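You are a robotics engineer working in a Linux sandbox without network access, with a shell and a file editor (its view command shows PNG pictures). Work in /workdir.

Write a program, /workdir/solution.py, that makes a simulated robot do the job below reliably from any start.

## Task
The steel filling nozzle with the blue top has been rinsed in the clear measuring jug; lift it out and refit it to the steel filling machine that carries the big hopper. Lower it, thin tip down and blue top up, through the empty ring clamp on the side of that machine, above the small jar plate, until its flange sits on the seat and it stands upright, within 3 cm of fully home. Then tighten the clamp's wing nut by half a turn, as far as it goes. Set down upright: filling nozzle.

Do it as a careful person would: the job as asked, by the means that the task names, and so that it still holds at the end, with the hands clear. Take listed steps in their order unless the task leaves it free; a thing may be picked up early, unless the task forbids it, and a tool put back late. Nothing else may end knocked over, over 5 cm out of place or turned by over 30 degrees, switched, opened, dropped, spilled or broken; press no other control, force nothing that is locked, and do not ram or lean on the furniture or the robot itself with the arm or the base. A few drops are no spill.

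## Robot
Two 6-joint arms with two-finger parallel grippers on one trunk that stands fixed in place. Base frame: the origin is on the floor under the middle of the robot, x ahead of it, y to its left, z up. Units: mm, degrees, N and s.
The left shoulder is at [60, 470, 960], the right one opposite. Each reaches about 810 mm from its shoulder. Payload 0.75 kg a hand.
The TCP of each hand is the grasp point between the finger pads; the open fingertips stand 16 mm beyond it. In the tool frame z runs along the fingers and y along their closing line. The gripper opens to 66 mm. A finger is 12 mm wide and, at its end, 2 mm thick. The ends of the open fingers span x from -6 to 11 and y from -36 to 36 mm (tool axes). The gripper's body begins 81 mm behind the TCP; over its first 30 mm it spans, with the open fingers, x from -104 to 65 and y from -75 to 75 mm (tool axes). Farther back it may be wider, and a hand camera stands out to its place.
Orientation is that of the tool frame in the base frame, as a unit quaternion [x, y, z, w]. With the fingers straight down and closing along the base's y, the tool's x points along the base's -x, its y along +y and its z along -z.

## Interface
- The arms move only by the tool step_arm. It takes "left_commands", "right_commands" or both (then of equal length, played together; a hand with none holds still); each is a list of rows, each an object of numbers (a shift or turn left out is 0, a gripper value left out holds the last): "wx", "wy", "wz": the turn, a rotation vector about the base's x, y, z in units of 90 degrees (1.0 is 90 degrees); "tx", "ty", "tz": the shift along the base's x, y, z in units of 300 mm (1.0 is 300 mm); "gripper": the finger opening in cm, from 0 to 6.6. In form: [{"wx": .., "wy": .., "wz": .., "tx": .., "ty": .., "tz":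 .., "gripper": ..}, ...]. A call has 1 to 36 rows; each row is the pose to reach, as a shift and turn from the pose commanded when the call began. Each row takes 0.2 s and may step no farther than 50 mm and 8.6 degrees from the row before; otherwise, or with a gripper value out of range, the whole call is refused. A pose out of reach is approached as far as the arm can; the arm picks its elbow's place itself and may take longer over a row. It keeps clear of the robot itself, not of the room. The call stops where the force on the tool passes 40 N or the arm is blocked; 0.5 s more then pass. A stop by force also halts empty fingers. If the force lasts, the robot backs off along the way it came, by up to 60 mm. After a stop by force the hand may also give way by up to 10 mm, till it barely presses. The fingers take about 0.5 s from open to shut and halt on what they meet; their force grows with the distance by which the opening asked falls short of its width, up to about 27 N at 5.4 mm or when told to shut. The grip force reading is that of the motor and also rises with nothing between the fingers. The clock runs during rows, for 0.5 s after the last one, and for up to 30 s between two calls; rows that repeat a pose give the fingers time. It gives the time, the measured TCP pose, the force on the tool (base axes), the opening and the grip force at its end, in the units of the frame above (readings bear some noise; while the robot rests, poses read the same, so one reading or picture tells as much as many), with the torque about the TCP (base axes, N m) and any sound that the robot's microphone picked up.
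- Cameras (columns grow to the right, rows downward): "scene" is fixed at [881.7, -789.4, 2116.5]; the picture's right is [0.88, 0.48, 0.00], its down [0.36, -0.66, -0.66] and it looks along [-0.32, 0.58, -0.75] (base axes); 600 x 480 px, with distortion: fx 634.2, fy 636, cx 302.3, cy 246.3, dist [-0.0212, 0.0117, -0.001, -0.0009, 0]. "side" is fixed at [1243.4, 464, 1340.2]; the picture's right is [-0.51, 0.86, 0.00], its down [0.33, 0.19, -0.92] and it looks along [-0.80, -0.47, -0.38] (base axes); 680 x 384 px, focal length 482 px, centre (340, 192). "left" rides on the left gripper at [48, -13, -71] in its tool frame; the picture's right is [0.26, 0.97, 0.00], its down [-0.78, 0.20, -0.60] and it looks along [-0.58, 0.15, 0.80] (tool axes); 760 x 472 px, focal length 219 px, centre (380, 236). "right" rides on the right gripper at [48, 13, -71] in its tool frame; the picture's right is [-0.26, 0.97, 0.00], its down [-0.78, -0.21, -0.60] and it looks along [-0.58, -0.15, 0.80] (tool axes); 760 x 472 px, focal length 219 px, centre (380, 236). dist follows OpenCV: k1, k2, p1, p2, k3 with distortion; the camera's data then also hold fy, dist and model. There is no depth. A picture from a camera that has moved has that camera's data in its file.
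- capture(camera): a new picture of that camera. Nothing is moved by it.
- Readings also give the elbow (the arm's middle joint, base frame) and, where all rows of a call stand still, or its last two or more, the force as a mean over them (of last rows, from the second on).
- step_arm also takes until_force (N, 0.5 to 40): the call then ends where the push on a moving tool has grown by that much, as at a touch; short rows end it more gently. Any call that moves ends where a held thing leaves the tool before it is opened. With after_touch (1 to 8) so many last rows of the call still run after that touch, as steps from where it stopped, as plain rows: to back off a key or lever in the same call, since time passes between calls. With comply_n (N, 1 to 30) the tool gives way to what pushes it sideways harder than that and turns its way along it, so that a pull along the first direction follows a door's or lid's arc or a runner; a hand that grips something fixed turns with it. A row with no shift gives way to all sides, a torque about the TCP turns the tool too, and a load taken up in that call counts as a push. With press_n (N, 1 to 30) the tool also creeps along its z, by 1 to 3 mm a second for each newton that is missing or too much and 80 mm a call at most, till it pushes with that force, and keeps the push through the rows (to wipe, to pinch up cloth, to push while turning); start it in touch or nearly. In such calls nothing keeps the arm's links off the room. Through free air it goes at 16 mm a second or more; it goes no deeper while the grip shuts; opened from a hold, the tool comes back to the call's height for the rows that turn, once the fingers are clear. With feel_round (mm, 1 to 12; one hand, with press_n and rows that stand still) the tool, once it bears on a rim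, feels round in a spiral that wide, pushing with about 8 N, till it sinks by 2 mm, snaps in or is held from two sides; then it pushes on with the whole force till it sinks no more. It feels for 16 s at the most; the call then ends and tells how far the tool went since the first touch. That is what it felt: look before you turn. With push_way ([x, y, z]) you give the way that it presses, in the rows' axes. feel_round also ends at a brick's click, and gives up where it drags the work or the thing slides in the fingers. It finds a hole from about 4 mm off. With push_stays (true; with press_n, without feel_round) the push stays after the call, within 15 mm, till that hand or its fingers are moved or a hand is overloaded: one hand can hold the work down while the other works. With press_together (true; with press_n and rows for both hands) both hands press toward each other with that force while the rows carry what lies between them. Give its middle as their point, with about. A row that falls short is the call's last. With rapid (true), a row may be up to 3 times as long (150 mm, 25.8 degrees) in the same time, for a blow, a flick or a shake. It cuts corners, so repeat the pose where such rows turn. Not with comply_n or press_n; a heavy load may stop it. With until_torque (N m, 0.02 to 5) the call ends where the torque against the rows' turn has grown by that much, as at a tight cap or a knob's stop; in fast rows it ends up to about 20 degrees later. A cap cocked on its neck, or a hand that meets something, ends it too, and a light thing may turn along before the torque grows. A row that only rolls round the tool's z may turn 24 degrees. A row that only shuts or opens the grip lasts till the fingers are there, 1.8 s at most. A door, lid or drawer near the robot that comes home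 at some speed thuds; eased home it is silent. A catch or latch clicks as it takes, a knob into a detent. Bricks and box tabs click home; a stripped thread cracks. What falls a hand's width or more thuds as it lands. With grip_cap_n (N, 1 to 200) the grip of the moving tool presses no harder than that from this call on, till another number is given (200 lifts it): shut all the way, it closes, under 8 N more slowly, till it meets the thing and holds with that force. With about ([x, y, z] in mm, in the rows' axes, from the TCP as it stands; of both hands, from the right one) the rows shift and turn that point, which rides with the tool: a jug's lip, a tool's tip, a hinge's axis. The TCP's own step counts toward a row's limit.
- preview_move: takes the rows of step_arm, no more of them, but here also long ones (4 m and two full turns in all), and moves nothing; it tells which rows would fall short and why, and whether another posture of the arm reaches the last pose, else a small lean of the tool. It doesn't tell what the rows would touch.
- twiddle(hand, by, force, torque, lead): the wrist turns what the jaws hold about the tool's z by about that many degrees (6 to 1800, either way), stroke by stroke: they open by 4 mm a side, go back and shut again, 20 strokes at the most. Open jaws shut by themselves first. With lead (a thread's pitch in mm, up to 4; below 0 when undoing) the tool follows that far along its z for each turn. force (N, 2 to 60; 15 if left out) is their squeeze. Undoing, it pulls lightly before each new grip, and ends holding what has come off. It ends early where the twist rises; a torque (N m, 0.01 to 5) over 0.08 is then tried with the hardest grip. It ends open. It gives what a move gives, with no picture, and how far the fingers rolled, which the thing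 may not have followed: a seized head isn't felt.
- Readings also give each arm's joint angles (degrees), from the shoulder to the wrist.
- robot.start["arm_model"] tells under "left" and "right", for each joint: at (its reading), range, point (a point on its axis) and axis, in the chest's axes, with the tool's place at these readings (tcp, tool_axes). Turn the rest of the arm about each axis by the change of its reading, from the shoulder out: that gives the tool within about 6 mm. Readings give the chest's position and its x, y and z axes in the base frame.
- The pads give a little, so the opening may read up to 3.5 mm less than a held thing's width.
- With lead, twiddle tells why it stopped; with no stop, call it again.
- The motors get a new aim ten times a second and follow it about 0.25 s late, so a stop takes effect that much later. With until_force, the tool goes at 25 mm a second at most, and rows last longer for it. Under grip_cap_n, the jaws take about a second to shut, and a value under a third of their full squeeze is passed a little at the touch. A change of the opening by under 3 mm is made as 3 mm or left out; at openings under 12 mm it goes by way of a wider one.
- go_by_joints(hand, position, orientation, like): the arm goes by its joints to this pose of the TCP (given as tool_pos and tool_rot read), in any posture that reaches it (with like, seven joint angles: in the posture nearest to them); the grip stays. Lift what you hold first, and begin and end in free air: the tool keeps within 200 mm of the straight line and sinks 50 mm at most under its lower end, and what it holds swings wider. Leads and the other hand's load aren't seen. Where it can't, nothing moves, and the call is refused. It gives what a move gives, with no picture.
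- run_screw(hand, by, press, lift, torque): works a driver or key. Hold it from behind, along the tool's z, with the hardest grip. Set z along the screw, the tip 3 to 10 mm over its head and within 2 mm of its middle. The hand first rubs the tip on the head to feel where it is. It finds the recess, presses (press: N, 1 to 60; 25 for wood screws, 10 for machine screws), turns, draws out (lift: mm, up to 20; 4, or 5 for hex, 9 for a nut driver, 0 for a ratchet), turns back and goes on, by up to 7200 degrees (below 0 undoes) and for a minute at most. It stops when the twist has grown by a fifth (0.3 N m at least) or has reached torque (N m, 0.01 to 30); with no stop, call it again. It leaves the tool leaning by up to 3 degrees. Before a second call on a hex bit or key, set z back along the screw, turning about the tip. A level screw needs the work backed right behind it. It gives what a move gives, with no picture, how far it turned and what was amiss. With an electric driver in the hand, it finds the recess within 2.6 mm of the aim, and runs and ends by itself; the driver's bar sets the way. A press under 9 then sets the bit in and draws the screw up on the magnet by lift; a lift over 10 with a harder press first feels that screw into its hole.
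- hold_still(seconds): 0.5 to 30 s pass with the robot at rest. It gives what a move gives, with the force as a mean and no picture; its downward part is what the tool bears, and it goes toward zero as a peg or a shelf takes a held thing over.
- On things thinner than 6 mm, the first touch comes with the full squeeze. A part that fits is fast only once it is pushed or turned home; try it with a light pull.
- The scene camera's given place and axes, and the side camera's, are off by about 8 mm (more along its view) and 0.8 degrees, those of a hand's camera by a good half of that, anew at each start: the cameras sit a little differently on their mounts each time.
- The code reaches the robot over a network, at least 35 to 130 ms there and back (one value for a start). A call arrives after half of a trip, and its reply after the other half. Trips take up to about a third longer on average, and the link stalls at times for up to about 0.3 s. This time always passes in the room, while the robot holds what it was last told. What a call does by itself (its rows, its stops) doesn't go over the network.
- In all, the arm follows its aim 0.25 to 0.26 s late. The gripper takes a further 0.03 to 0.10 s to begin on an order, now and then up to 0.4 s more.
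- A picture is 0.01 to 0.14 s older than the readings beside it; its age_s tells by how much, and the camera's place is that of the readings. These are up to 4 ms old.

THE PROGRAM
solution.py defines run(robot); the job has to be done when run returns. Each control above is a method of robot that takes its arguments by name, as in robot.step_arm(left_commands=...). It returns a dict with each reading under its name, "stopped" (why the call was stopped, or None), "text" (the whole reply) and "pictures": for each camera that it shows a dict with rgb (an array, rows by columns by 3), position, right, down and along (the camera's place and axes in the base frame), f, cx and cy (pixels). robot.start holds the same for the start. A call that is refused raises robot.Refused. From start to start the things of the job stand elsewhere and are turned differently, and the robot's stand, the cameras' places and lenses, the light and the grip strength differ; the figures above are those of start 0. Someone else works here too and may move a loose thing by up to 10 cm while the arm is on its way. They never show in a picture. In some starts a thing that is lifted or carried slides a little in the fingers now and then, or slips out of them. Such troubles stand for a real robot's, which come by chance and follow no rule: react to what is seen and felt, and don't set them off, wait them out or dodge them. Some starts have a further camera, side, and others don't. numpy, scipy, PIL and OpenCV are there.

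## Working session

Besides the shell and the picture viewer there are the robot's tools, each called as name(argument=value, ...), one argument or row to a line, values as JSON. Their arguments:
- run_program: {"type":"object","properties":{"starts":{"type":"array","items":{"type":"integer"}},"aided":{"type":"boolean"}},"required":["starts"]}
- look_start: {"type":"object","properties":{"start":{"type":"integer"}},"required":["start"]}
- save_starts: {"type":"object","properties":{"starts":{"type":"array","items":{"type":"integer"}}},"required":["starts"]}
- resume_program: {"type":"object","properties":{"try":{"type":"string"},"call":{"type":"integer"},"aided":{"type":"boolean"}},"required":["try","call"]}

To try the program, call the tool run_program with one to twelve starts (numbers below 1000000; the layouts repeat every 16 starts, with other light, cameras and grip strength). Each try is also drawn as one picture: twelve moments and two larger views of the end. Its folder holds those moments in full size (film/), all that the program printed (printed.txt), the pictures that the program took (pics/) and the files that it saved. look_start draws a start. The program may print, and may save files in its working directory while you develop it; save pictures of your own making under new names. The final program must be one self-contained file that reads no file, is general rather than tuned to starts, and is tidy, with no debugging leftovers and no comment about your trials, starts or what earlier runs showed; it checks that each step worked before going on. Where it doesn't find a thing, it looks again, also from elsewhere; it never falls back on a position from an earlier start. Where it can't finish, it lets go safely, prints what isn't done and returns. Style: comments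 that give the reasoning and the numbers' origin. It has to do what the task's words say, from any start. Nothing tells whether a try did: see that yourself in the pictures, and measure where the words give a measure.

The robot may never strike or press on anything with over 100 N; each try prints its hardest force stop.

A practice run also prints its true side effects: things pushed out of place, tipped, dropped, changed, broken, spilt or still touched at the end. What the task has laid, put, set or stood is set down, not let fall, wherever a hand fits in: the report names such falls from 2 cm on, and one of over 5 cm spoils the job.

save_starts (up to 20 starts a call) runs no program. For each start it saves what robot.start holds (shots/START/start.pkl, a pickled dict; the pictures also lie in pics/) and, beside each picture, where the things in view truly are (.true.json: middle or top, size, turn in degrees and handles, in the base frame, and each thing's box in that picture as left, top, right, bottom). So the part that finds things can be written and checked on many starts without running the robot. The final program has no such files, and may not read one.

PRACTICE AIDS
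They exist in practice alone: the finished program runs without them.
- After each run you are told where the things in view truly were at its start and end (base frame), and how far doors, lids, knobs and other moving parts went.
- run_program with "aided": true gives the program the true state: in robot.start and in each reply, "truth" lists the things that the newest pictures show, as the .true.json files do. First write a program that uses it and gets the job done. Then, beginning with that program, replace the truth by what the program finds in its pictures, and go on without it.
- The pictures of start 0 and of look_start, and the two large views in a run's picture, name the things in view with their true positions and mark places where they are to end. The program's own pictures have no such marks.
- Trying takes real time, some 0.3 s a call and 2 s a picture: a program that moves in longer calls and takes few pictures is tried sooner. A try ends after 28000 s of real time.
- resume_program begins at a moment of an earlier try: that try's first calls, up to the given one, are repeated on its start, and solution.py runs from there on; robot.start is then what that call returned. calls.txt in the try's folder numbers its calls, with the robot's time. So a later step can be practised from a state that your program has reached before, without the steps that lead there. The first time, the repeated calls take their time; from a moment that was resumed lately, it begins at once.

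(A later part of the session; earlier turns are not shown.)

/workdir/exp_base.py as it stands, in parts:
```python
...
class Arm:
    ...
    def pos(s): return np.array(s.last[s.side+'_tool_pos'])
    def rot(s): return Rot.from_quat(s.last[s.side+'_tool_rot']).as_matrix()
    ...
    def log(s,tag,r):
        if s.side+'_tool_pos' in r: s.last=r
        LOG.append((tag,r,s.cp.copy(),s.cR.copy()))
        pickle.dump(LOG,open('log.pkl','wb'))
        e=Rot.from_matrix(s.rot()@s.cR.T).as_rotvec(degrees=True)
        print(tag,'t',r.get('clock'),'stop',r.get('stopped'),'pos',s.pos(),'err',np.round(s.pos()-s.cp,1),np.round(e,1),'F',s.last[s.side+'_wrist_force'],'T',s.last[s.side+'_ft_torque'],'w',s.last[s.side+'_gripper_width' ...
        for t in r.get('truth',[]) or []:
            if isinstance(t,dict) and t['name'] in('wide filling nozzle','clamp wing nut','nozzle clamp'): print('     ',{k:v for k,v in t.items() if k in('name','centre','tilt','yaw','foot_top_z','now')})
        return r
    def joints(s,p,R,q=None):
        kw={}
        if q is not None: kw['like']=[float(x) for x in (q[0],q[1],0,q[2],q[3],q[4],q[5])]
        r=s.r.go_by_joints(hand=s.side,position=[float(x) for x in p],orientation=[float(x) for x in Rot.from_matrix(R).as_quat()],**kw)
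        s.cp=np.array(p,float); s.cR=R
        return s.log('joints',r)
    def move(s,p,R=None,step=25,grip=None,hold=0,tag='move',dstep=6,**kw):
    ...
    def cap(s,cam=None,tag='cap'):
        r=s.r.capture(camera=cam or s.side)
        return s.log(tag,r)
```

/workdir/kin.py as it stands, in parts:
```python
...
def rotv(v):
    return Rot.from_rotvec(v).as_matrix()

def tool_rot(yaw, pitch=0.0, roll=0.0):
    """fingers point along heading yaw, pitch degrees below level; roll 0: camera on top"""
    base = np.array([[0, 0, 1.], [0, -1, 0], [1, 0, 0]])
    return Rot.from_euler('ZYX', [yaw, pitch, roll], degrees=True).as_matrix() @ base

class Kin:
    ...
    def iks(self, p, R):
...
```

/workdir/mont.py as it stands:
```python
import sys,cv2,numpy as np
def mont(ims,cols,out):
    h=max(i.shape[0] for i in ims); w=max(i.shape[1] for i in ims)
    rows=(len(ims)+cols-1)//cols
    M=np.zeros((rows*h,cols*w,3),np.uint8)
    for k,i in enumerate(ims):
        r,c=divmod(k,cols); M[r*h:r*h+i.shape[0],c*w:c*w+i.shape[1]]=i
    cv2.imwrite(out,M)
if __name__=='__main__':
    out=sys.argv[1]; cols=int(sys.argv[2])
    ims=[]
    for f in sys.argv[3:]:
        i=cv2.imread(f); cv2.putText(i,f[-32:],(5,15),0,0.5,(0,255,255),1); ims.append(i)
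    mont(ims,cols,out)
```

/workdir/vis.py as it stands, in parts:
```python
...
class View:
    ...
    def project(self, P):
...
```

View /workdir/v/a.png

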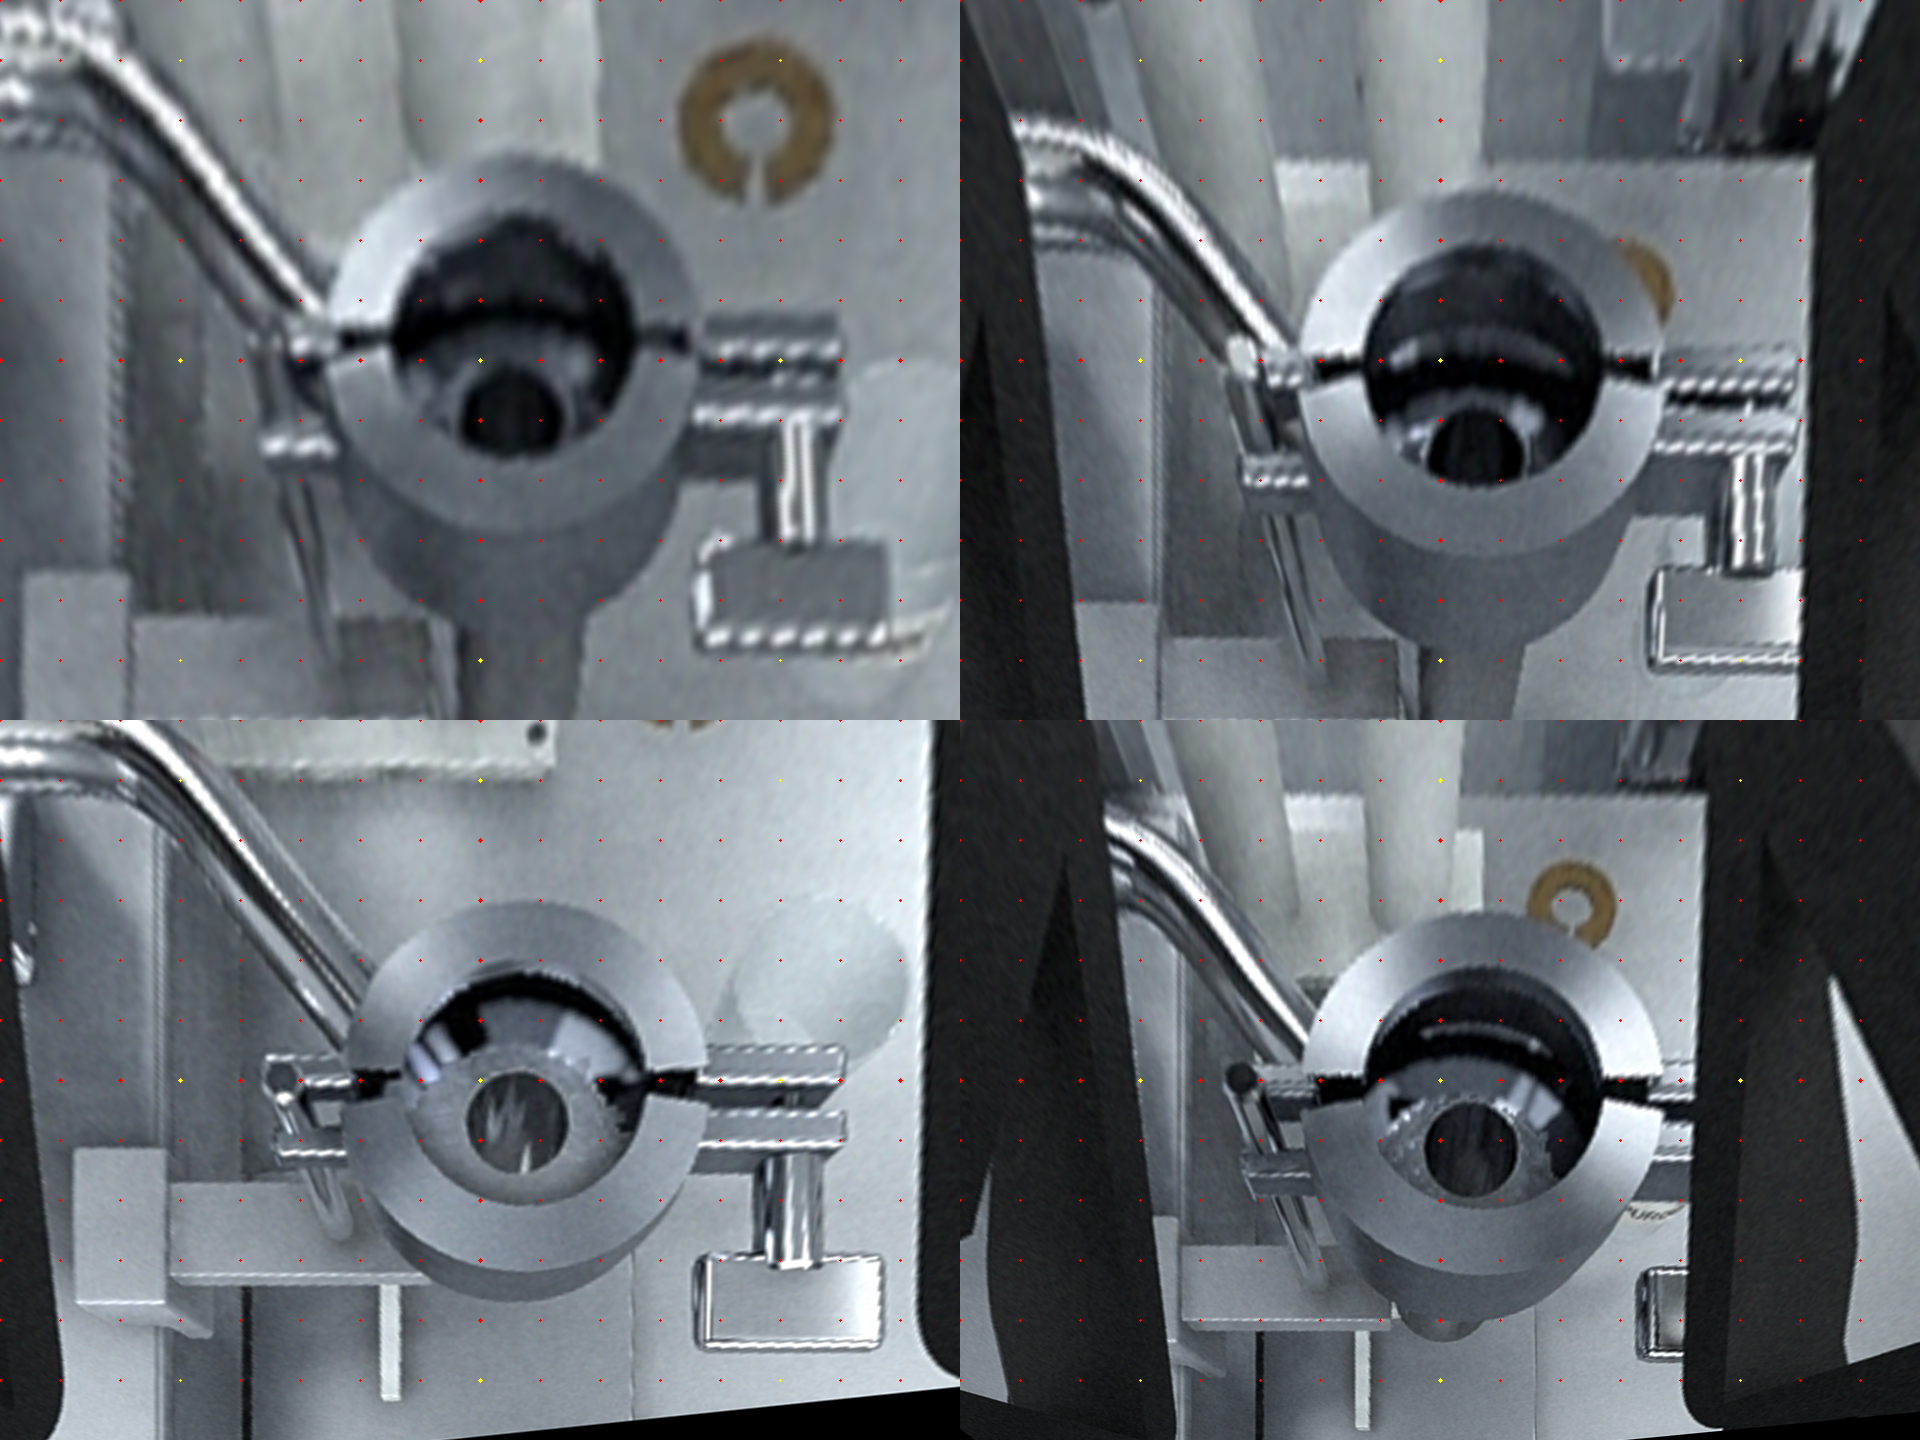

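View /workdir/v/b.png

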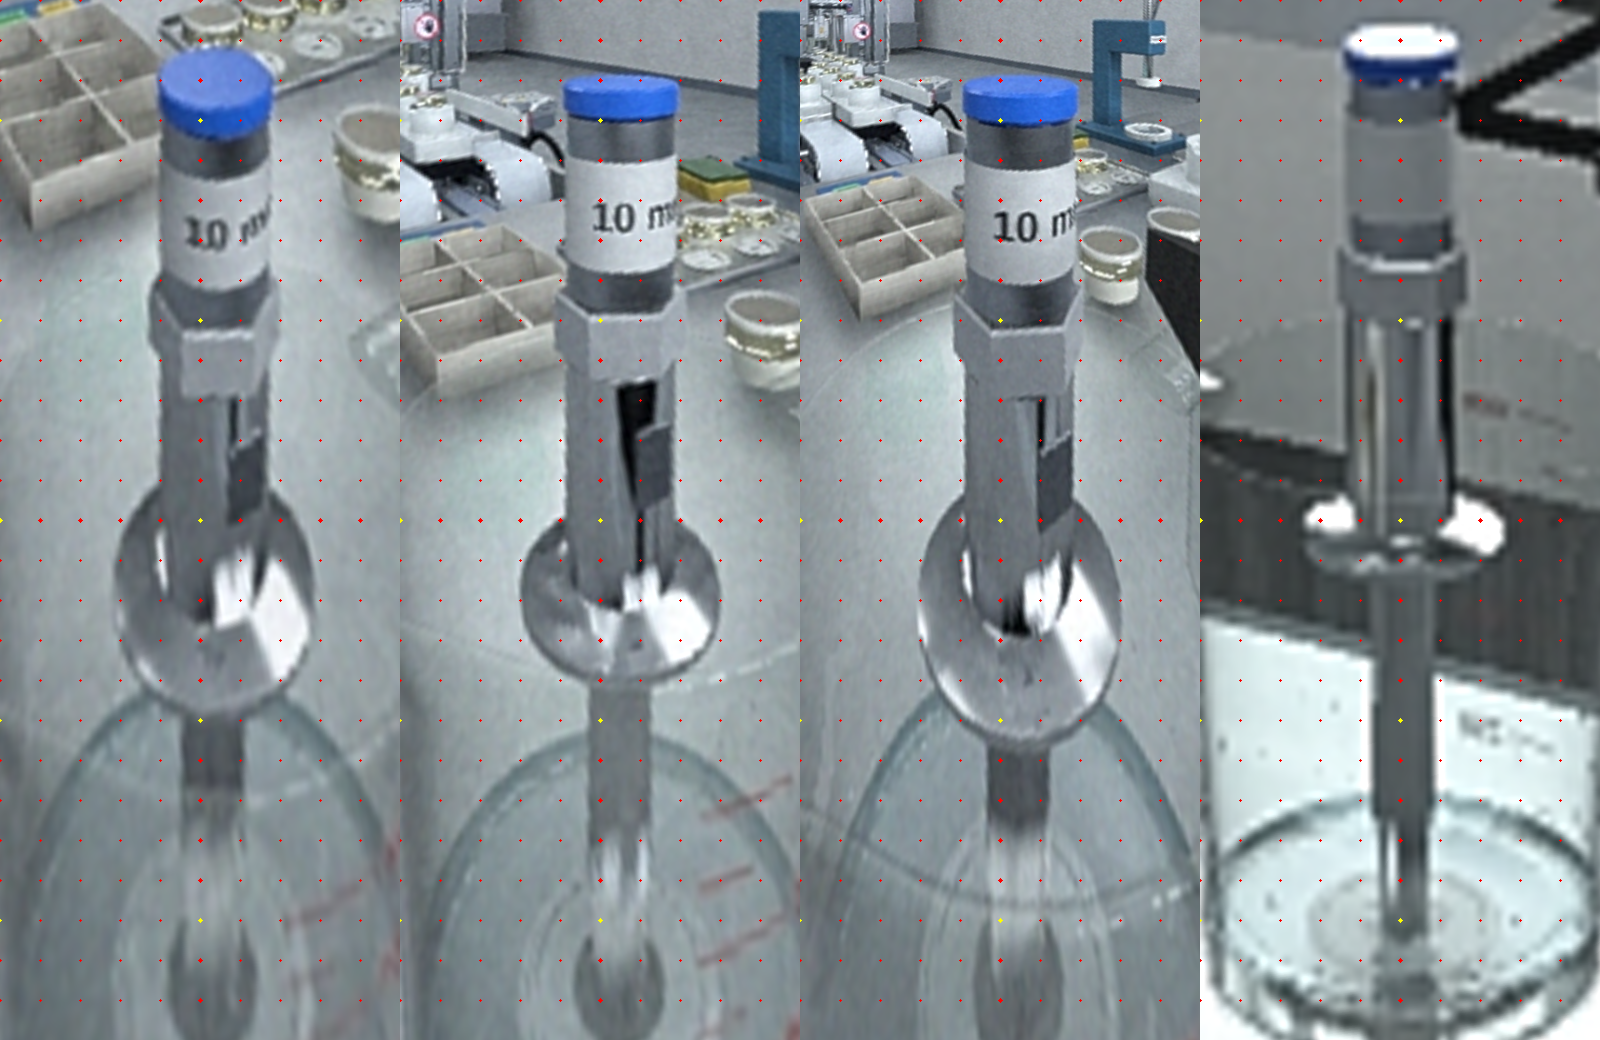

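```bash
cd /workdir; cat > t4.py <<'E'
import pickle,sys,time
from vis import *
from mont import mont
np.set_printoptions(precision=2,suppress=True)
ims=[]
for side in('left','right'):
  for s in range(16):
    st=pickle.load(open(f'shots/{s}/start.pkl','rb'))
    v=View(st['pictures'][side]); t=np.array(st[side+'_tool_pos']); R=Rot.from_quat(st[side+'_tool_rot']).as_matrix()
    print(side,s,R.T@(v.pos-t),(R.T@v.R).T.ravel(),v.K[0,0],v.rgb.shape)
    if s<8:
        im=v.rgb[...,::-1].copy()
        im=cv2.resize(im[140:280,250:510],None,fx=2,fy=2,interpolation=cv2.INTER_CUBIC)
        for x in(-6,6):
          for y in(-33,33):
            u=(v.project(t+R@[x,y,16])-[250,140])*2+.5
            cv2.circle(im,tuple(u.astype(int)),2,(0,0,255),-1)
        ims.append(im)
mont(ims,4,'v/a.png')
E
python3 t4.py
```

```text
left 0 [ 47.12 -12.68 -69.8 ] [ 0.26  0.97 -0.   -0.78  0.2  -0.6  -0.58  0.15  0.8 ] 218.9 (472, 760, 3)
left 1 [ 47.62 -11.9  -69.54] [ 0.26  0.97  0.   -0.78  0.21 -0.6  -0.58  0.15  0.8 ] 218.9 (472, 760, 3)
left 2 [ 48.76 -12.22 -69.56] [ 0.26  0.97 -0.   -0.78  0.2  -0.6  -0.58  0.15  0.8 ] 218.9 (472, 760, 3)
left 3 [ 48.83 -12.98 -69.69] [ 0.26  0.97 -0.   -0.78  0.2  -0.6  -0.58  0.15  0.8 ] 218.9 (472, 760, 3)
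left 4 [ 48.32 -13.7  -69.41] [ 0.26  0.97  0.   -0.78  0.21 -0.6  -0.58  0.15  0.8 ] 218.9 (472, 760, 3)
left 5 [ 48.23 -14.14 -69.43] [ 0.26  0.97 -0.   -0.78  0.21 -0.6  -0.58  0.15  0.8 ] 218.9 (472, 760, 3)
left 6 [ 47.56 -11.74 -69.42] [ 0.26  0.97  0.   -0.77  0.21 -0.6  -0.58  0.15  0.8 ] 218.9 (472, 760, 3)
left 7 [ 48.15 -13.34 -69.42] [ 0.26  0.97  0.   -0.77  0.21 -0.6  -0.58  0.15  0.8 ] 218.9 (472, 760, 3)
left 8 [ 48.73 -12.68 -69.59] [ 0.26  0.97  0.   -0.78  0.21 -0.6  -0.58  0.15  0.8 ] 218.9 (472, 760, 3)
left 9 [ 48.53 -11.98 -69.69] [ 0.26  0.97  0.   -0.78  0.21 -0.6  -0.58  0.15  0.8 ] 218.9 (472, 760, 3)
left 10 [ 48.38 -13.5  -69.75] [ 0.26  0.97  0.   -0.78  0.21 -0.6  -0.58  0.15  0.8 ] 218.9 (472, 760, 3)
left 11 [ 47.62 -13.38 -69.6 ] [ 0.26  0.97 -0.   -0.78  0.2  -0.6  -0.58  0.15  0.8 ] 218.9 (472, 760, 3)
left 12 [ 48.13 -12.   -69.74] [ 0.26  0.97 -0.   -0.78  0.21 -0.6  -0.58  0.15  0.8 ] 218.9 (472, 760, 3)
left 13 [ 47.22 -12.48 -69.79] [ 0.26  0.97  0.   -0.78  0.21 -0.6  -0.58  0.15  0.8 ] 218.9 (472, 760, 3)
left 14 [ 48.59 -13.1  -69.71] [ 0.26  0.97 -0.   -0.78  0.2  -0.6  -0.58  0.15  0.8 ] 218.9 (472, 760, 3)
left 15 [ 47.74 -13.4  -69.41] [ 0.25  0.97  0.   -0.78  0.2  -0.6  -0.58  0.15  0.8 ] 218.9 (472, 760, 3)
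right 0 [ 48.18  12.95 -71.79] [-0.26  0.97 -0.   -0.78 -0.21 -0.6  -0.58 -0.15  0.8 ] 218.9 (472, 760, 3)
right 1 [ 48.11  12.56 -71.79] [-0.26  0.97  0.   -0.78 -0.2  -0.6  -0.58 -0.15  0.8 ] 218.9 (472, 760, 3)
right 2 [ 47.88  12.73 -71.79] [-0.26  0.97 -0.   -0.77 -0.21 -0.6  -0.58 -0.15  0.8 ] 218.9 (472, 760, 3)
right 3 [ 47.8   12.55 -71.49] [-0.26  0.97 -0.   -0.77 -0.21 -0.6  -0.58 -0.15  0.8 ] 218.9 (472, 760, 3)
right 4 [ 47.83  13.03 -71.62] [-0.26  0.97  0.   -0.77 -0.21 -0.6  -0.58 -0.15  0.8 ] 218.9 (472, 760, 3)
right 5 [ 48.06  13.25 -71.89] [-0.26  0.97 -0.   -0.78 -0.21 -0.6  -0.58 -0.15  0.8 ] 218.9 (472, 760, 3)
right 6 [ 48.48  12.61 -72.01] [-0.26  0.97  0.   -0.78 -0.2  -0.6  -0.58 -0.15  0.8 ] 218.9 (472, 760, 3)
right 7 [ 47.6   13.05 -71.64] [-0.25  0.97 -0.   -0.78 -0.21 -0.6  -0.58 -0.15  0.8 ] 218.9 (472, 760, 3)
right 8 [ 47.83  12.76 -71.74] [-0.25  0.97 -0.   -0.78 -0.21 -0.6  -0.58 -0.15  0.8 ] 218.9 (472, 760, 3)
right 9 [ 48.01  12.55 -71.64] [-0.26  0.97 -0.   -0.78 -0.21 -0.6  -0.58 -0.15  0.8 ] 218.9 (472, 760, 3)
right 10 [ 47.73  13.24 -71.79] [-0.25  0.97  0.   -0.78 -0.2  -0.6  -0.58 -0.15  0.8 ] 218.9 (472, 760, 3)
right 11 [ 47.96  12.9  -72.11] [-0.26  0.97  0.   -0.78 -0.21 -0.6  -0.58 -0.15  0.8 ] 218.9 (472, 760, 3)
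right 12 [ 48.41  12.35 -71.74] [-0.25  0.97 -0.   -0.78 -0.2  -0.6  -0.58 -0.15  0.8 ] 218.9 (472, 760, 3)
right 13 [ 48.23  12.55 -71.17] [-0.26  0.97 -0.   -0.78 -0.21 -0.6  -0.58 -0.15  0.8 ] 218.9 (472, 760, 3)
right 14 [ 47.93  12.95 -71.49] [-0.25  0.97 -0.   -0.78 -0.21 -0.6  -0.58 -0.15  0.8 ] 218.9 (472, 760, 3)
right 15 [ 48.    12.91 -71.47] [-0.26  0.97 -0.   -0.78 -0.21 -0.6  -0.58 -0.15  0.8 ] 218.9 (472, 760, 3)
```

View /workdir/v/a.png

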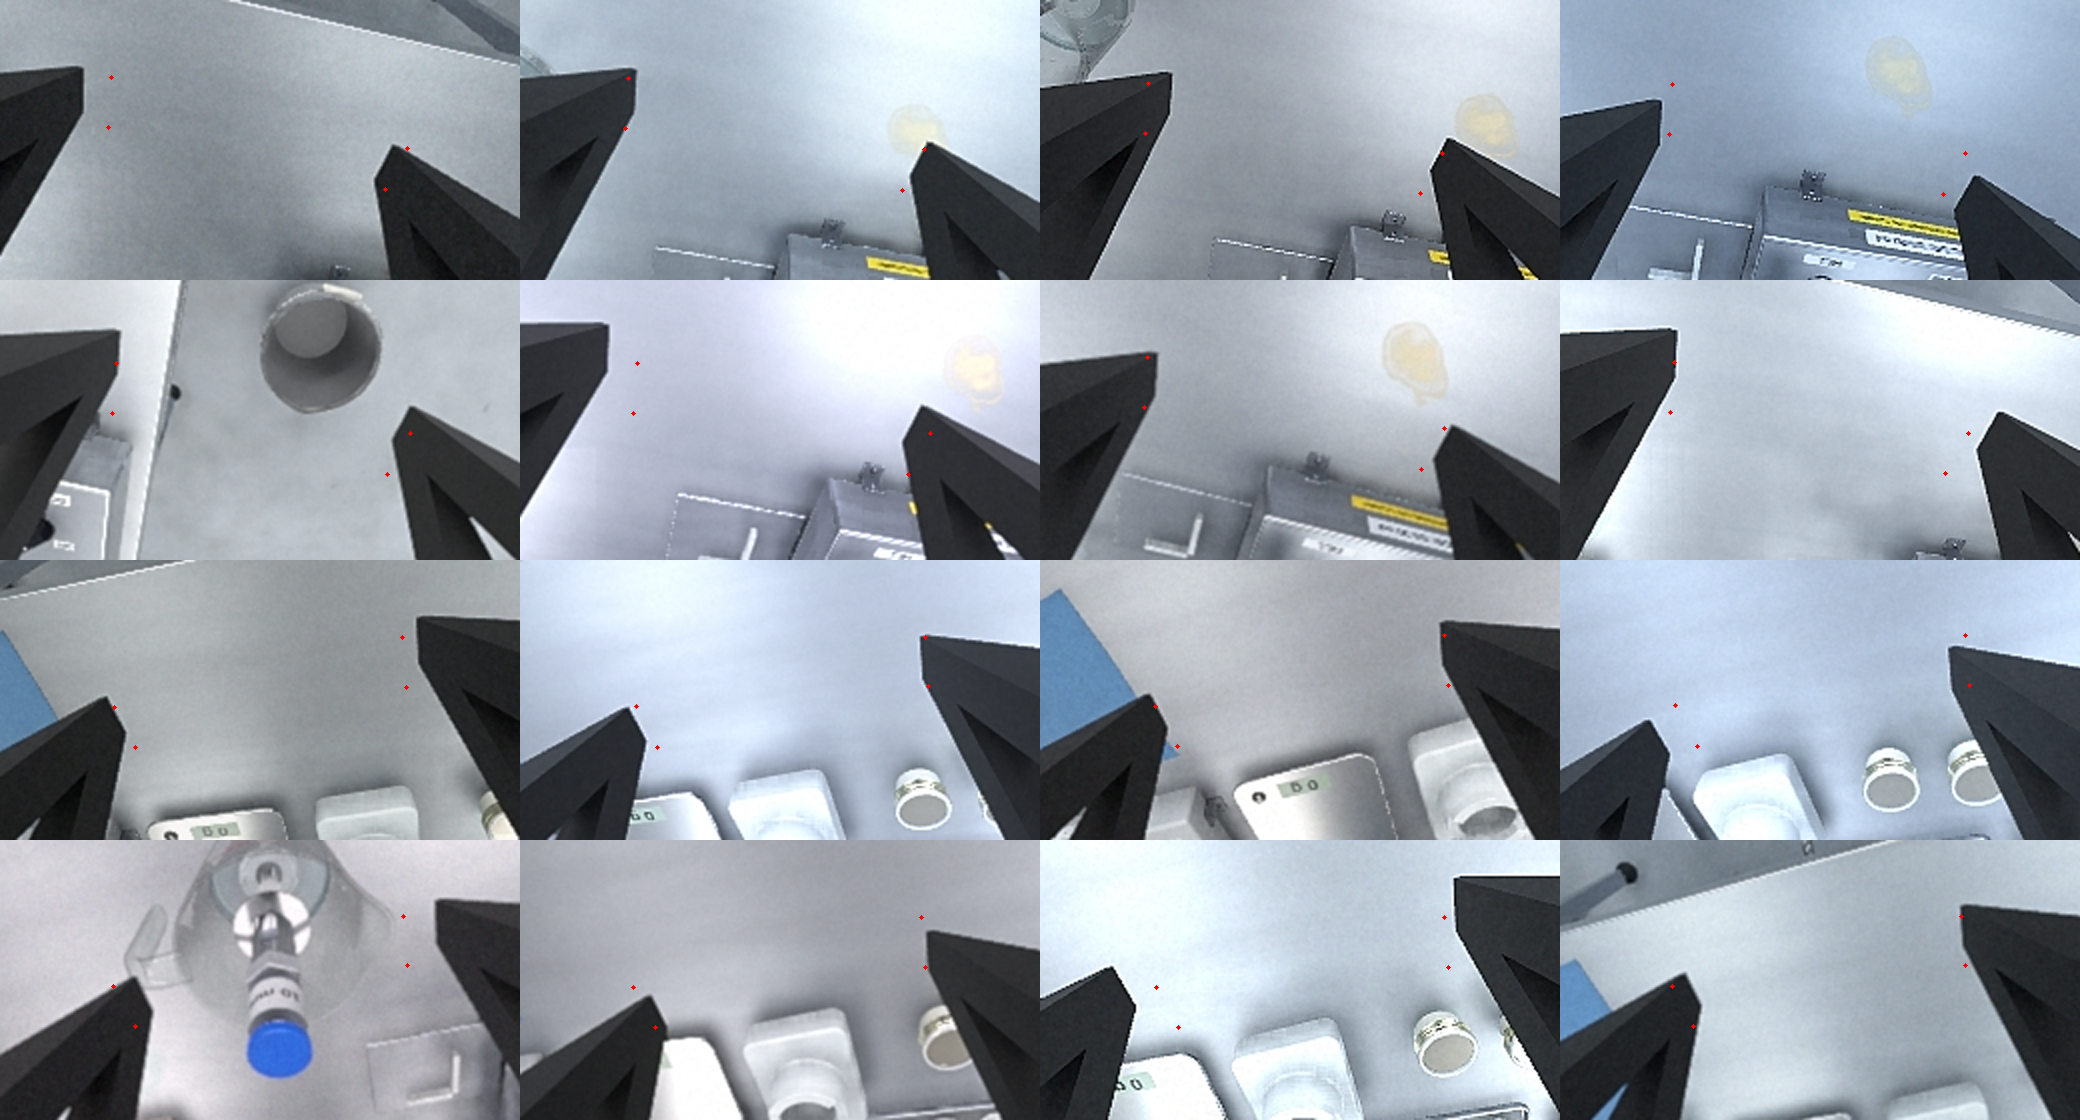

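```bash
cd /workdir; cat >> exp_base.py <<'E'
    def settle(s,p,R,n=4,tol=1.0):
        for i in range(n):
            e=np.array(p)-s.pos(); w=Rot.from_matrix(R@s.rot().T).as_rotvec()
            if np.abs(e).max()<tol and np.linalg.norm(w)<0.008: break
            s.move(s.cp+e,rotv(w)@s.cR,step=5,tag='settle')
E
sed -i "s/print('     ',{k:v/(print if tag in ('cap','T') else (lambda *a:0))('     ',{k:v/" exp_base.py
cat > e2.py <<'E'
def run(robot):
    np.set_printoptions(precision=1,suppress=True)
    T={t['name']:t for t in robot.start['truth']}
    n=np.array(T['wide filling nozzle']['centre']); h=np.array(T['nozzle holder']['top'])
    side='left' if h[1]>0 else 'right'
    a=Arm(robot,side); k=a.k
    az=lambda p: np.degrees(np.arctan2(*(p-k.pt[1])[1::-1]))
    sg=1 if side=='left' else -1
    R=tool_rot(az(n)+15*sg,0,-1.8)
    n=n+9.5*R[:,1]
    p=np.r_[n[:2],1150]-120*R[:,2]
    q=min(k.iks(p,R),key=lambda q:np.abs(q-a.q()).sum())
    a.joints(p,R,q)
    for w in (0,15,28,45,66):
        a.move(p,grip=w,hold=4); a.cap()
    a.move(np.r_[n[:2],1055]-100*R[:,2],R)
    a.move(np.r_[n[:2],1055]-40*R[:,2],R); a.settle(np.r_[n[:2],1050]-40*R[:,2],R); a.cap()
    a.move(a.cp+40*R[:,2],step=10); a.settle(np.r_[n[:2],1050],R); a.cap()
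    a.move(a.cp,grip=0,hold=5); a.cap()
    a.move(a.cp+[0,0,60],step=10); a.cap()
    a.move(a.cp+[0,0,150],step=20); a.cap(); a.cap('side')
    R=tool_rot(az(h)+15*sg,0,-1.8)
    a.move(np.r_[h[:2],1275]-60*R[:,2],R); a.cap()
    g=np.r_[h[:2],1250]+[0,-10,0]
    a.move(g+[0,0,25],R); a.settle(g,R); a.cap(); a.cap('side'); a.cap('scene')
E
cat kin.py exp_base.py e2.py > solution.py
```

```text
(no output)
```

run_program(
  starts=[0],
  aided=true,
)

```text
start 0: the program ran to its end; ended at 39 s after 36 calls; force stops 0; side effects: nozzle wide is still touched; picture: runs/003_start0/film.png
truly, at the start (base frame, mm): wide filling nozzle middle [475.0, 53.0, 968.0], turned -90.0 degrees; nozzle holder top [750.0, 320.0, 918.0], turned -90.0 degrees; clamp wing nut middle [724.0, 272.0, 1023.0], turned to 180.0 degrees (shut 0.0, open 180.0); lotion jug middle [475.0, 38.0, 920.0], turned -90.0 degrees
truly, at the end (base frame, mm): wide filling nozzle middle [756.0, 315.0, 1179.0], turned -58.0 degrees; nozzle holder top [750.0, 320.0, 918.0], turned -90.0 degrees; clamp wing nut middle [724.0, 272.0, 1023.0], turned to 180.0 degrees (shut 0.0, open 180.0); hopper lid middle [850.0, 475.0, 1282.0], turned -90.0 degrees; nozzle clamp middle [733.0, 310.0, 1024.0], turned to 0.0 degrees (shut 0.0, open 40.0); rear clamp half middle [767.0, 310.0, 1024.0], turned to 0.0 degrees (shut 0.0, open 40.0); fill button middle [675.0, 480.0, 951.0], slid to -0.0 (shut 0.0, open 3.0); fine filling nozzle middle [1005.0, 410.0, 974.0], turned -90.0 degrees; purge cup middle [850.0, 210.0, 876.0], turned -90.0 degrees; dose dial middle [675.0, 610.0, 955.0], turned to 120.0 degrees (shut 0.0, open 120.0)
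truly, parts that move: clamp wing nut turns from 0 (shut) to 180 (open) degrees: 180 at the start, 180 to 180 on the way, 180 at the end; seals drawer slides from 0 (shut) to 340 (open) mm: 0 at the start, 0 to 0 on the way, 0 at the end; nozzle clamp turns from 0 (shut) to 40 (open) degrees: 0 at the start, 0 to 0 on the way, 0 at the end; rear clamp half turns from 0 (shut) to 40 (open) degrees: 0 at the start, 0 to 0 on the way, 0 at the end; fill button slides from 0 (shut) to 3 (open) mm: -0 at the start, -0 to -0 on the way, -0 at the end; dose dial turns from 0 (shut) to 120 (open) degrees: 120 at the start, 120 to 120 on the way, 120 at the end
4.0], 'now': 0.0}
move t 32.3 stop None pos [ 753.4  306.2 1259.1] err [  3.4  -3.8 -15.9] [ 0.5  1.5 -0.1] F [-10.5, 6.9, -4.0] T [0.05, -0.22, -0.08] w 24.5 27.0 q [  19.3   46.6   15.3  -39.2   36.3 -144.9] pics []
settle t 33.6 stop None pos [ 758.   305.7 1225.4] err [ 11.4  -8.1 -40.5] [ 0.3  3.4 -0.3] F [26.3, -14.2, 4.2] T [-0.21, 0.21, 0.25] w 24.5 26.8 q [  19.1   40.1   34.3  -52.7   27.6 -128.1] pics []
settle t 35.4 stop None pos [ 755.2  310.3 1235.8] err [ 16.6  -7.8 -54.7] [ 1.3  4.7 -0. ] F [21.4, -11.4, -2.6] T [-0.08, 0.33, 0.3] w 24.3 27.0 q [  18.9   39.5   33.8  -52.6   28.1 -129.8] pics []
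settle t 37.4 stop None pos [ 751.6  310.2 1250.8] err [ 18.2  -7.6 -53.9] [ 1.4  4.7 -0.3] F [16.1, -7.7, -4.1] T [0.0, 0.1, 0.1] w 24.3 26.9 q [  18.9   39.3   31.9  -50.9   28.2 -131. ] pics []
settle t 38.3 stop None pos [ 749.9  312.6 1254.3] err [ 18.1  -5.  -49.6] [ 1.   4.1 -0. ] F [30.3, -12.3, 1.1] T [-0.04, -0.08, -0.22] w 24.3 27.2 q [  18.9   38.8   32.6  -52.7   28.1 -128.9] pics []
cap t None stop None pos [ 749.9  312.6 1254.3] err [ 18.1  -5.  -49.6] [ 1.   4.1 -0. ] F [30.3, -12.3, 1.1] T [-0.04, -0.08, -0.22] w 24.3 27.2 q [  18.9   38.8   32.6  -52.7   28.1 -128.9] pics ['left']
      {'name': 'wide filling nozzle', 'centre': [757.0, 315.0, 1179.0], 'yaw': -58.0, 'tilt': 5, 'foot_top_z': [1060.0, 1297.0]}
      {'name': 'clamp wing nut', 'centre': [724.0, 272.0, 1023.0], 'now': 180.0}
      {'name': 'nozzle clamp', 'centre': [733.0, 310.0, 1024.0], 'now': 0.0}
cap t None stop None pos [ 749.9  312.6 1254.3] err [ 18.1  -5.  -49.6] [ 1.   4.1 -0. ] F [30.3, -12.3, 1.1] T [-0.04, -0.08, -0.22] w 24.3 27.2 q [  18.9   38.8   32.6  -52.7   28.1 -128.9] pics ['side']
      {'name': 'wide filling nozzle', 'centre': [756.0, 315.0, 1179.0], 'yaw': -58.0, 'tilt': 5, 'foot_top_z': [1060.0, 1297.0]}
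      {'name': 'clamp wing nut', 'centre': [724.0, 272.0, 1023.0], 'now': 180.0}
      {'name': 'nozzle clamp', 'centre': [733.0, 310.0, 1024.0], 'now': 0.0}
cap t None stop None pos [ 749.9  312.6 1254.3] err [ 18.1  -5.  -49.6] [ 1.   4.1 -0. ] F [30.3, -12.3, 1.1] T [-0.04, -0.08, -0.22] w 24.3 27.2 q [  18.9   38.8   32.6  -52.7   28.1 -128.9] pics ['scene']
      {'name': 'wide filling nozzle', 'centre': [756.0, 315.0, 1179.0], 'yaw': -58.0, 'tilt': 5, 'foot_top_z': [1060.0, 1297.0]}
      {'name': 'clamp wing nut', 'centre': [724.0, 272.0, 1023.0], 'now': 180.0}
      {'name': 'nozzle clamp', 'centre': [733.0, 310.0, 1024.0], 'now': 0.0}
```

```bash
cd /workdir; grep -v "clamp" runs/003_start0/printed.txt | cut -c1-230 | sed 's/stop None//; s/pics.*//' | grep -v "^cap"; ls runs/003_start0/pics/*.png | tail -15 | xargs -n1 basename | tr '\n' ' '; P=($(ls runs/003_start0/pics/*.png | tail -10)); python3 mont.py v/a.png 2 ${P[@]:1:4} ${P[@]:6:2}
```

```text
joints t 3.3  pos [ 368.   106.3 1148.8] err [ 1.5  1.2 -1.2] [-0.2  0.2  0.3] F [0.2, -2.2, 4.7] T [-0.14, -0.11, 0.3] w 66.0 0.0 q [  63.    -7.5  120.2 -120.4   39.4  -50.6] 
move t 5.3  pos [ 366.3  104.9 1147.3] err [-0.2 -0.2 -2.7] [ 0.3  0.2 -0. ] F [-3.3, 1.0, 3.1] T [-0.12, -0.11, 0.35] w 0.0 21.7 q [  63.2   -7.4  120.3 -120.5   39.3  -51. ] 
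      {'name': 'wide filling nozzle', 'centre': [475.0, 53.0, 968.0], 'yaw': -90.0, 'tilt': 0, 'foot_top_z': [852.0, 1084.0]}
move t 7.3  pos [ 366.4  104.9 1146.9] err [-0.1 -0.2 -3.1] [ 0.4  0.3 -0. ] F [-1.0, 1.2, 4.0] T [0.01, 0.06, -0.02] w 15.0 0.1 q [  63.2   -7.4  120.4 -120.5   39.3  -50.9] 
      {'name': 'wide filling nozzle', 'centre': [475.0, 53.0, 968.0], 'yaw': -90.0, 'tilt': 0, 'foot_top_z': [852.0, 1084.0]}
move t 9.1  pos [ 366.1  104.8 1146.6] err [-0.4 -0.3 -3.4] [ 0.4  0.3 -0. ] F [-1.4, 2.4, 3.5] T [0.03, 0.01, 0.04] w 28.1 0.1 q [  63.2   -7.4  120.4 -120.5   39.3  -50.8] 
      {'name': 'wide filling nozzle', 'centre': [475.0, 53.0, 968.0], 'yaw': -90.0, 'tilt': 0, 'foot_top_z': [852.0, 1084.0]}
move t 11.1  pos [ 366.1  104.8 1146.3] err [-0.4 -0.3 -3.7] [ 0.4  0.3 -0. ] F [-1.2, 3.4, 1.3] T [-0.01, -0.17, 0.09] w 45.1 0.0 q [  63.2   -7.4  120.4 -120.5   39.2  -50.8] 
      {'name': 'wide filling nozzle', 'centre': [475.0, 53.0, 968.0], 'yaw': -90.0, 'tilt': 0, 'foot_top_z': [852.0, 1084.0]}
move t 13.2  pos [ 366.3  104.9 1146. ] err [-0.2 -0.2 -4. ] [ 0.4  0.3 -0. ] F [-1.3, 2.9, 1.5] T [0.02, -0.15, 0.07] w 66.0 0.0 q [  63.2   -7.4  120.4 -120.5   39.2  -50.8] 
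      {'name': 'wide filling nozzle', 'centre': [475.0, 53.0, 968.0], 'yaw': -90.0, 'tilt': 0, 'foot_top_z': [852.0, 1084.0]}
move t 14.8  pos [ 384.4   94.5 1052.2] err [ 0.6 -0.5 -2.8] [ 0.1  0.6 -0.2] F [0.2, -2.6, 7.1] T [0.18, 0.31, -0.1] w 66.0 0.0 q [  61.1    5.6  125.8 -137.6   49.4  -28.4] 
move t 16.1  pos [ 434.1   66.5 1046.5] err [-1.5  1.6 -8.5] [ 0.7  0.8 -0. ] F [-8.6, 8.6, 0.9] T [-0.22, -0.2, 0.25] w 66.0 0.2 q [  56.4   13.9  114.8 -141.    44.7  -27.9] 
settle t 16.9  pos [ 436.    64.3 1048.9] err [-1.2  1.  -9.6] [ 0.9  1.1 -0.3] F [-6.5, 10.1, 3.2] T [0.16, 0.38, -0.11] w 66.0 0.1 q [  56.3   14.2  114.1 -141.6   44.9  -27.4] 
settle t 17.7  pos [ 436.3   65.1 1050.2] err [-0.5  1.3 -9.4] [0.8 1.  0.1] F [-4.1, 9.7, 2.9] T [0.18, 0.24, -0.27] w 66.0 0.0 q [  56.4   14.2  114.1 -141.2   45.5  -27.6] 
      {'name': 'wide filling nozzle', 'centre': [475.0, 53.0, 968.0], 'yaw': -90.0, 'tilt': 0, 'foot_top_z': [852.0, 1084.0]}
move t 19.4  pos [ 469.8   45.  1051.2] err [-1.6  1.3 -8.4] [0.6 0.9 0.1] F [-9.2, 10.4, 1.3] T [-0.21, -0.17, 0.24] w 66.0 0.0 q [  54.    19.7  105.4 -142.1   41.9  -28.2] 
settle t 20.2  pos [ 471.    44.2 1050.5] err [-0.8  0.7 -7.9] [0.8 0.8 0.1] F [-6.7, 7.5, 1.0] T [-0.19, -0.23, 0.26] w 66.0 0.1 q [  53.8   19.7  105.2 -142.7   41.4  -28.2] 
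      {'name': 'wide filling nozzle', 'centre': [475.0, 53.0, 968.0], 'yaw': -90.0, 'tilt': 0, 'foot_top_z': [852.0, 1084.0]}
move t 22.6  pos [ 471.4   44.1 1050.6] err [-0.4  0.6 -7.8] [0.9 0.8 0. ] F [-5.9, 5.9, 2.4] T [0.0, 0.12, 0.1] w 24.5 27.7 q [  53.7   19.8  105.2 -142.8   41.3  -28.2] 
      {'name': 'wide filling nozzle', 'centre': [474.0, 51.0, 968.0], 'yaw': -90.0, 'tilt': 1, 'foot_top_z': [852.0, 1085.0]}
move t 24.6  pos [ 475.3   39.3 1077.9] err [  3.5  -4.2 -40.5] [3.1 2.7 0.1] F [1.2, -1.8, -13.6] T [-0.11, -0.32, 0.15] w 24.5 27.2 q [  53.7   17.2  100.9 -134.1   33.9  -38.9] 
      {'name': 'wide filling nozzle', 'centre': [476.0, 47.0, 996.0], 'yaw': -90.0, 'tilt': 2, 'foot_top_z': [879.0, 1113.0]}
move t 27.0  pos [ 481.2   32.1 1227.4] err [  9.4 -11.4 -41. ] [3.2 2.5 0.2] F [0.7, -2.0, -9.4] T [0.04, -0.05, 0.13] w 24.5 26.6 q [ 53.7  11.8  79.1 -85.5  23.7 -93.5] 
      {'name': 'wide filling nozzle', 'centre': [481.0, 35.0, 1148.0], 'yaw': -91.0, 'tilt': 1, 'foot_top_z': [1032.0, 1265.0]}
      {'name': 'wide filling nozzle', 'centre': [481.0, 35.0, 1149.0], 'yaw': -91.0, 'tilt': 1, 'foot_top_z': [1032.0, 1265.0]}
move t 30.9  pos [ 695.4  312.9 1254.2] err [  5.3  -4.2 -20.8] [ 0.3  2.1 -0.2] F [-18.7, 8.7, -10.8] T [0.1, -0.19, -0.31] w 24.5 26.8 q [  20.9   22.6   58.4  -66.    25.8 -114. ] 
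      {'name': 'wide filling nozzle', 'centre': [697.0, 316.0, 1176.0], 'yaw': -58.0, 'tilt': 1, 'foot_top_z': [1060.0, 1293.0]}
move t 32.3  pos [ 753.4  306.2 1259.1] err [  3.4  -3.8 -15.9] [ 0.5  1.5 -0.1] F [-10.5, 6.9, -4.0] T [0.05, -0.22, -0.08] w 24.5 27.0 q [  19.3   46.6   15.3  -39.2   36.3 -144.9] 
settle t 33.6  pos [ 758.   305.7 1225.4] err [ 11.4  -8.1 -40.5] [ 0.3  3.4 -0.3] F [26.3, -14.2, 4.2] T [-0.21, 0.21, 0.25] w 24.5 26.8 q [  19.1   40.1   34.3  -52.7   27.6 -128.1] 
settle t 35.4  pos [ 755.2  310.3 1235.8] err [ 16.6  -7.8 -54.7] [ 1.3  4.7 -0. ] F [21.4, -11.4, -2.6] T [-0.08, 0.33, 0.3] w 24.3 27.0 q [  18.9   39.5   33.8  -52.6   28.1 -129.8] 
settle t 37.4  pos [ 751.6  310.2 1250.8] err [ 18.2  -7.6 -53.9] [ 1.4  4.7 -0.3] F [16.1, -7.7, -4.1] T [0.0, 0.1, 0.1] w 24.3 26.9 q [  18.9   39.3   31.9  -50.9   28.2 -131. ] 
settle t 38.3  pos [ 749.9  312.6 1254.3] err [ 18.1  -5.  -49.6] [ 1.   4.1 -0. ] F [30.3, -12.3, 1.1] T [-0.04, -0.08, -0.22] w 24.3 27.2 q [  18.9   38.8   32.6  -52.7   28.1 -128.9] 
      {'name': 'wide filling nozzle', 'centre': [757.0, 315.0, 1179.0], 'yaw': -58.0, 'tilt': 5, 'foot_top_z': [1060.0, 1297.0]}
      {'name': 'wide filling nozzle', 'centre': [756.0, 315.0, 1179.0], 'yaw': -58.0, 'tilt': 5, 'foot_top_z': [1060.0, 1297.0]}
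      {'name': 'wide filling nozzle', 'centre': [756.0, 315.0, 1179.0], 'yaw': -58.0, 'tilt': 5, 'foot_top_z': [1060.0, 1297.0]}
004_left.png 006_left.png 008_left.png 011_left.png 013_left.png 019_left.png 022_left.png 025_left.png 027_left.png 029_left.png 030_side.png 033_left.png 040_left.png 041_side.png 042_scene.png 
```

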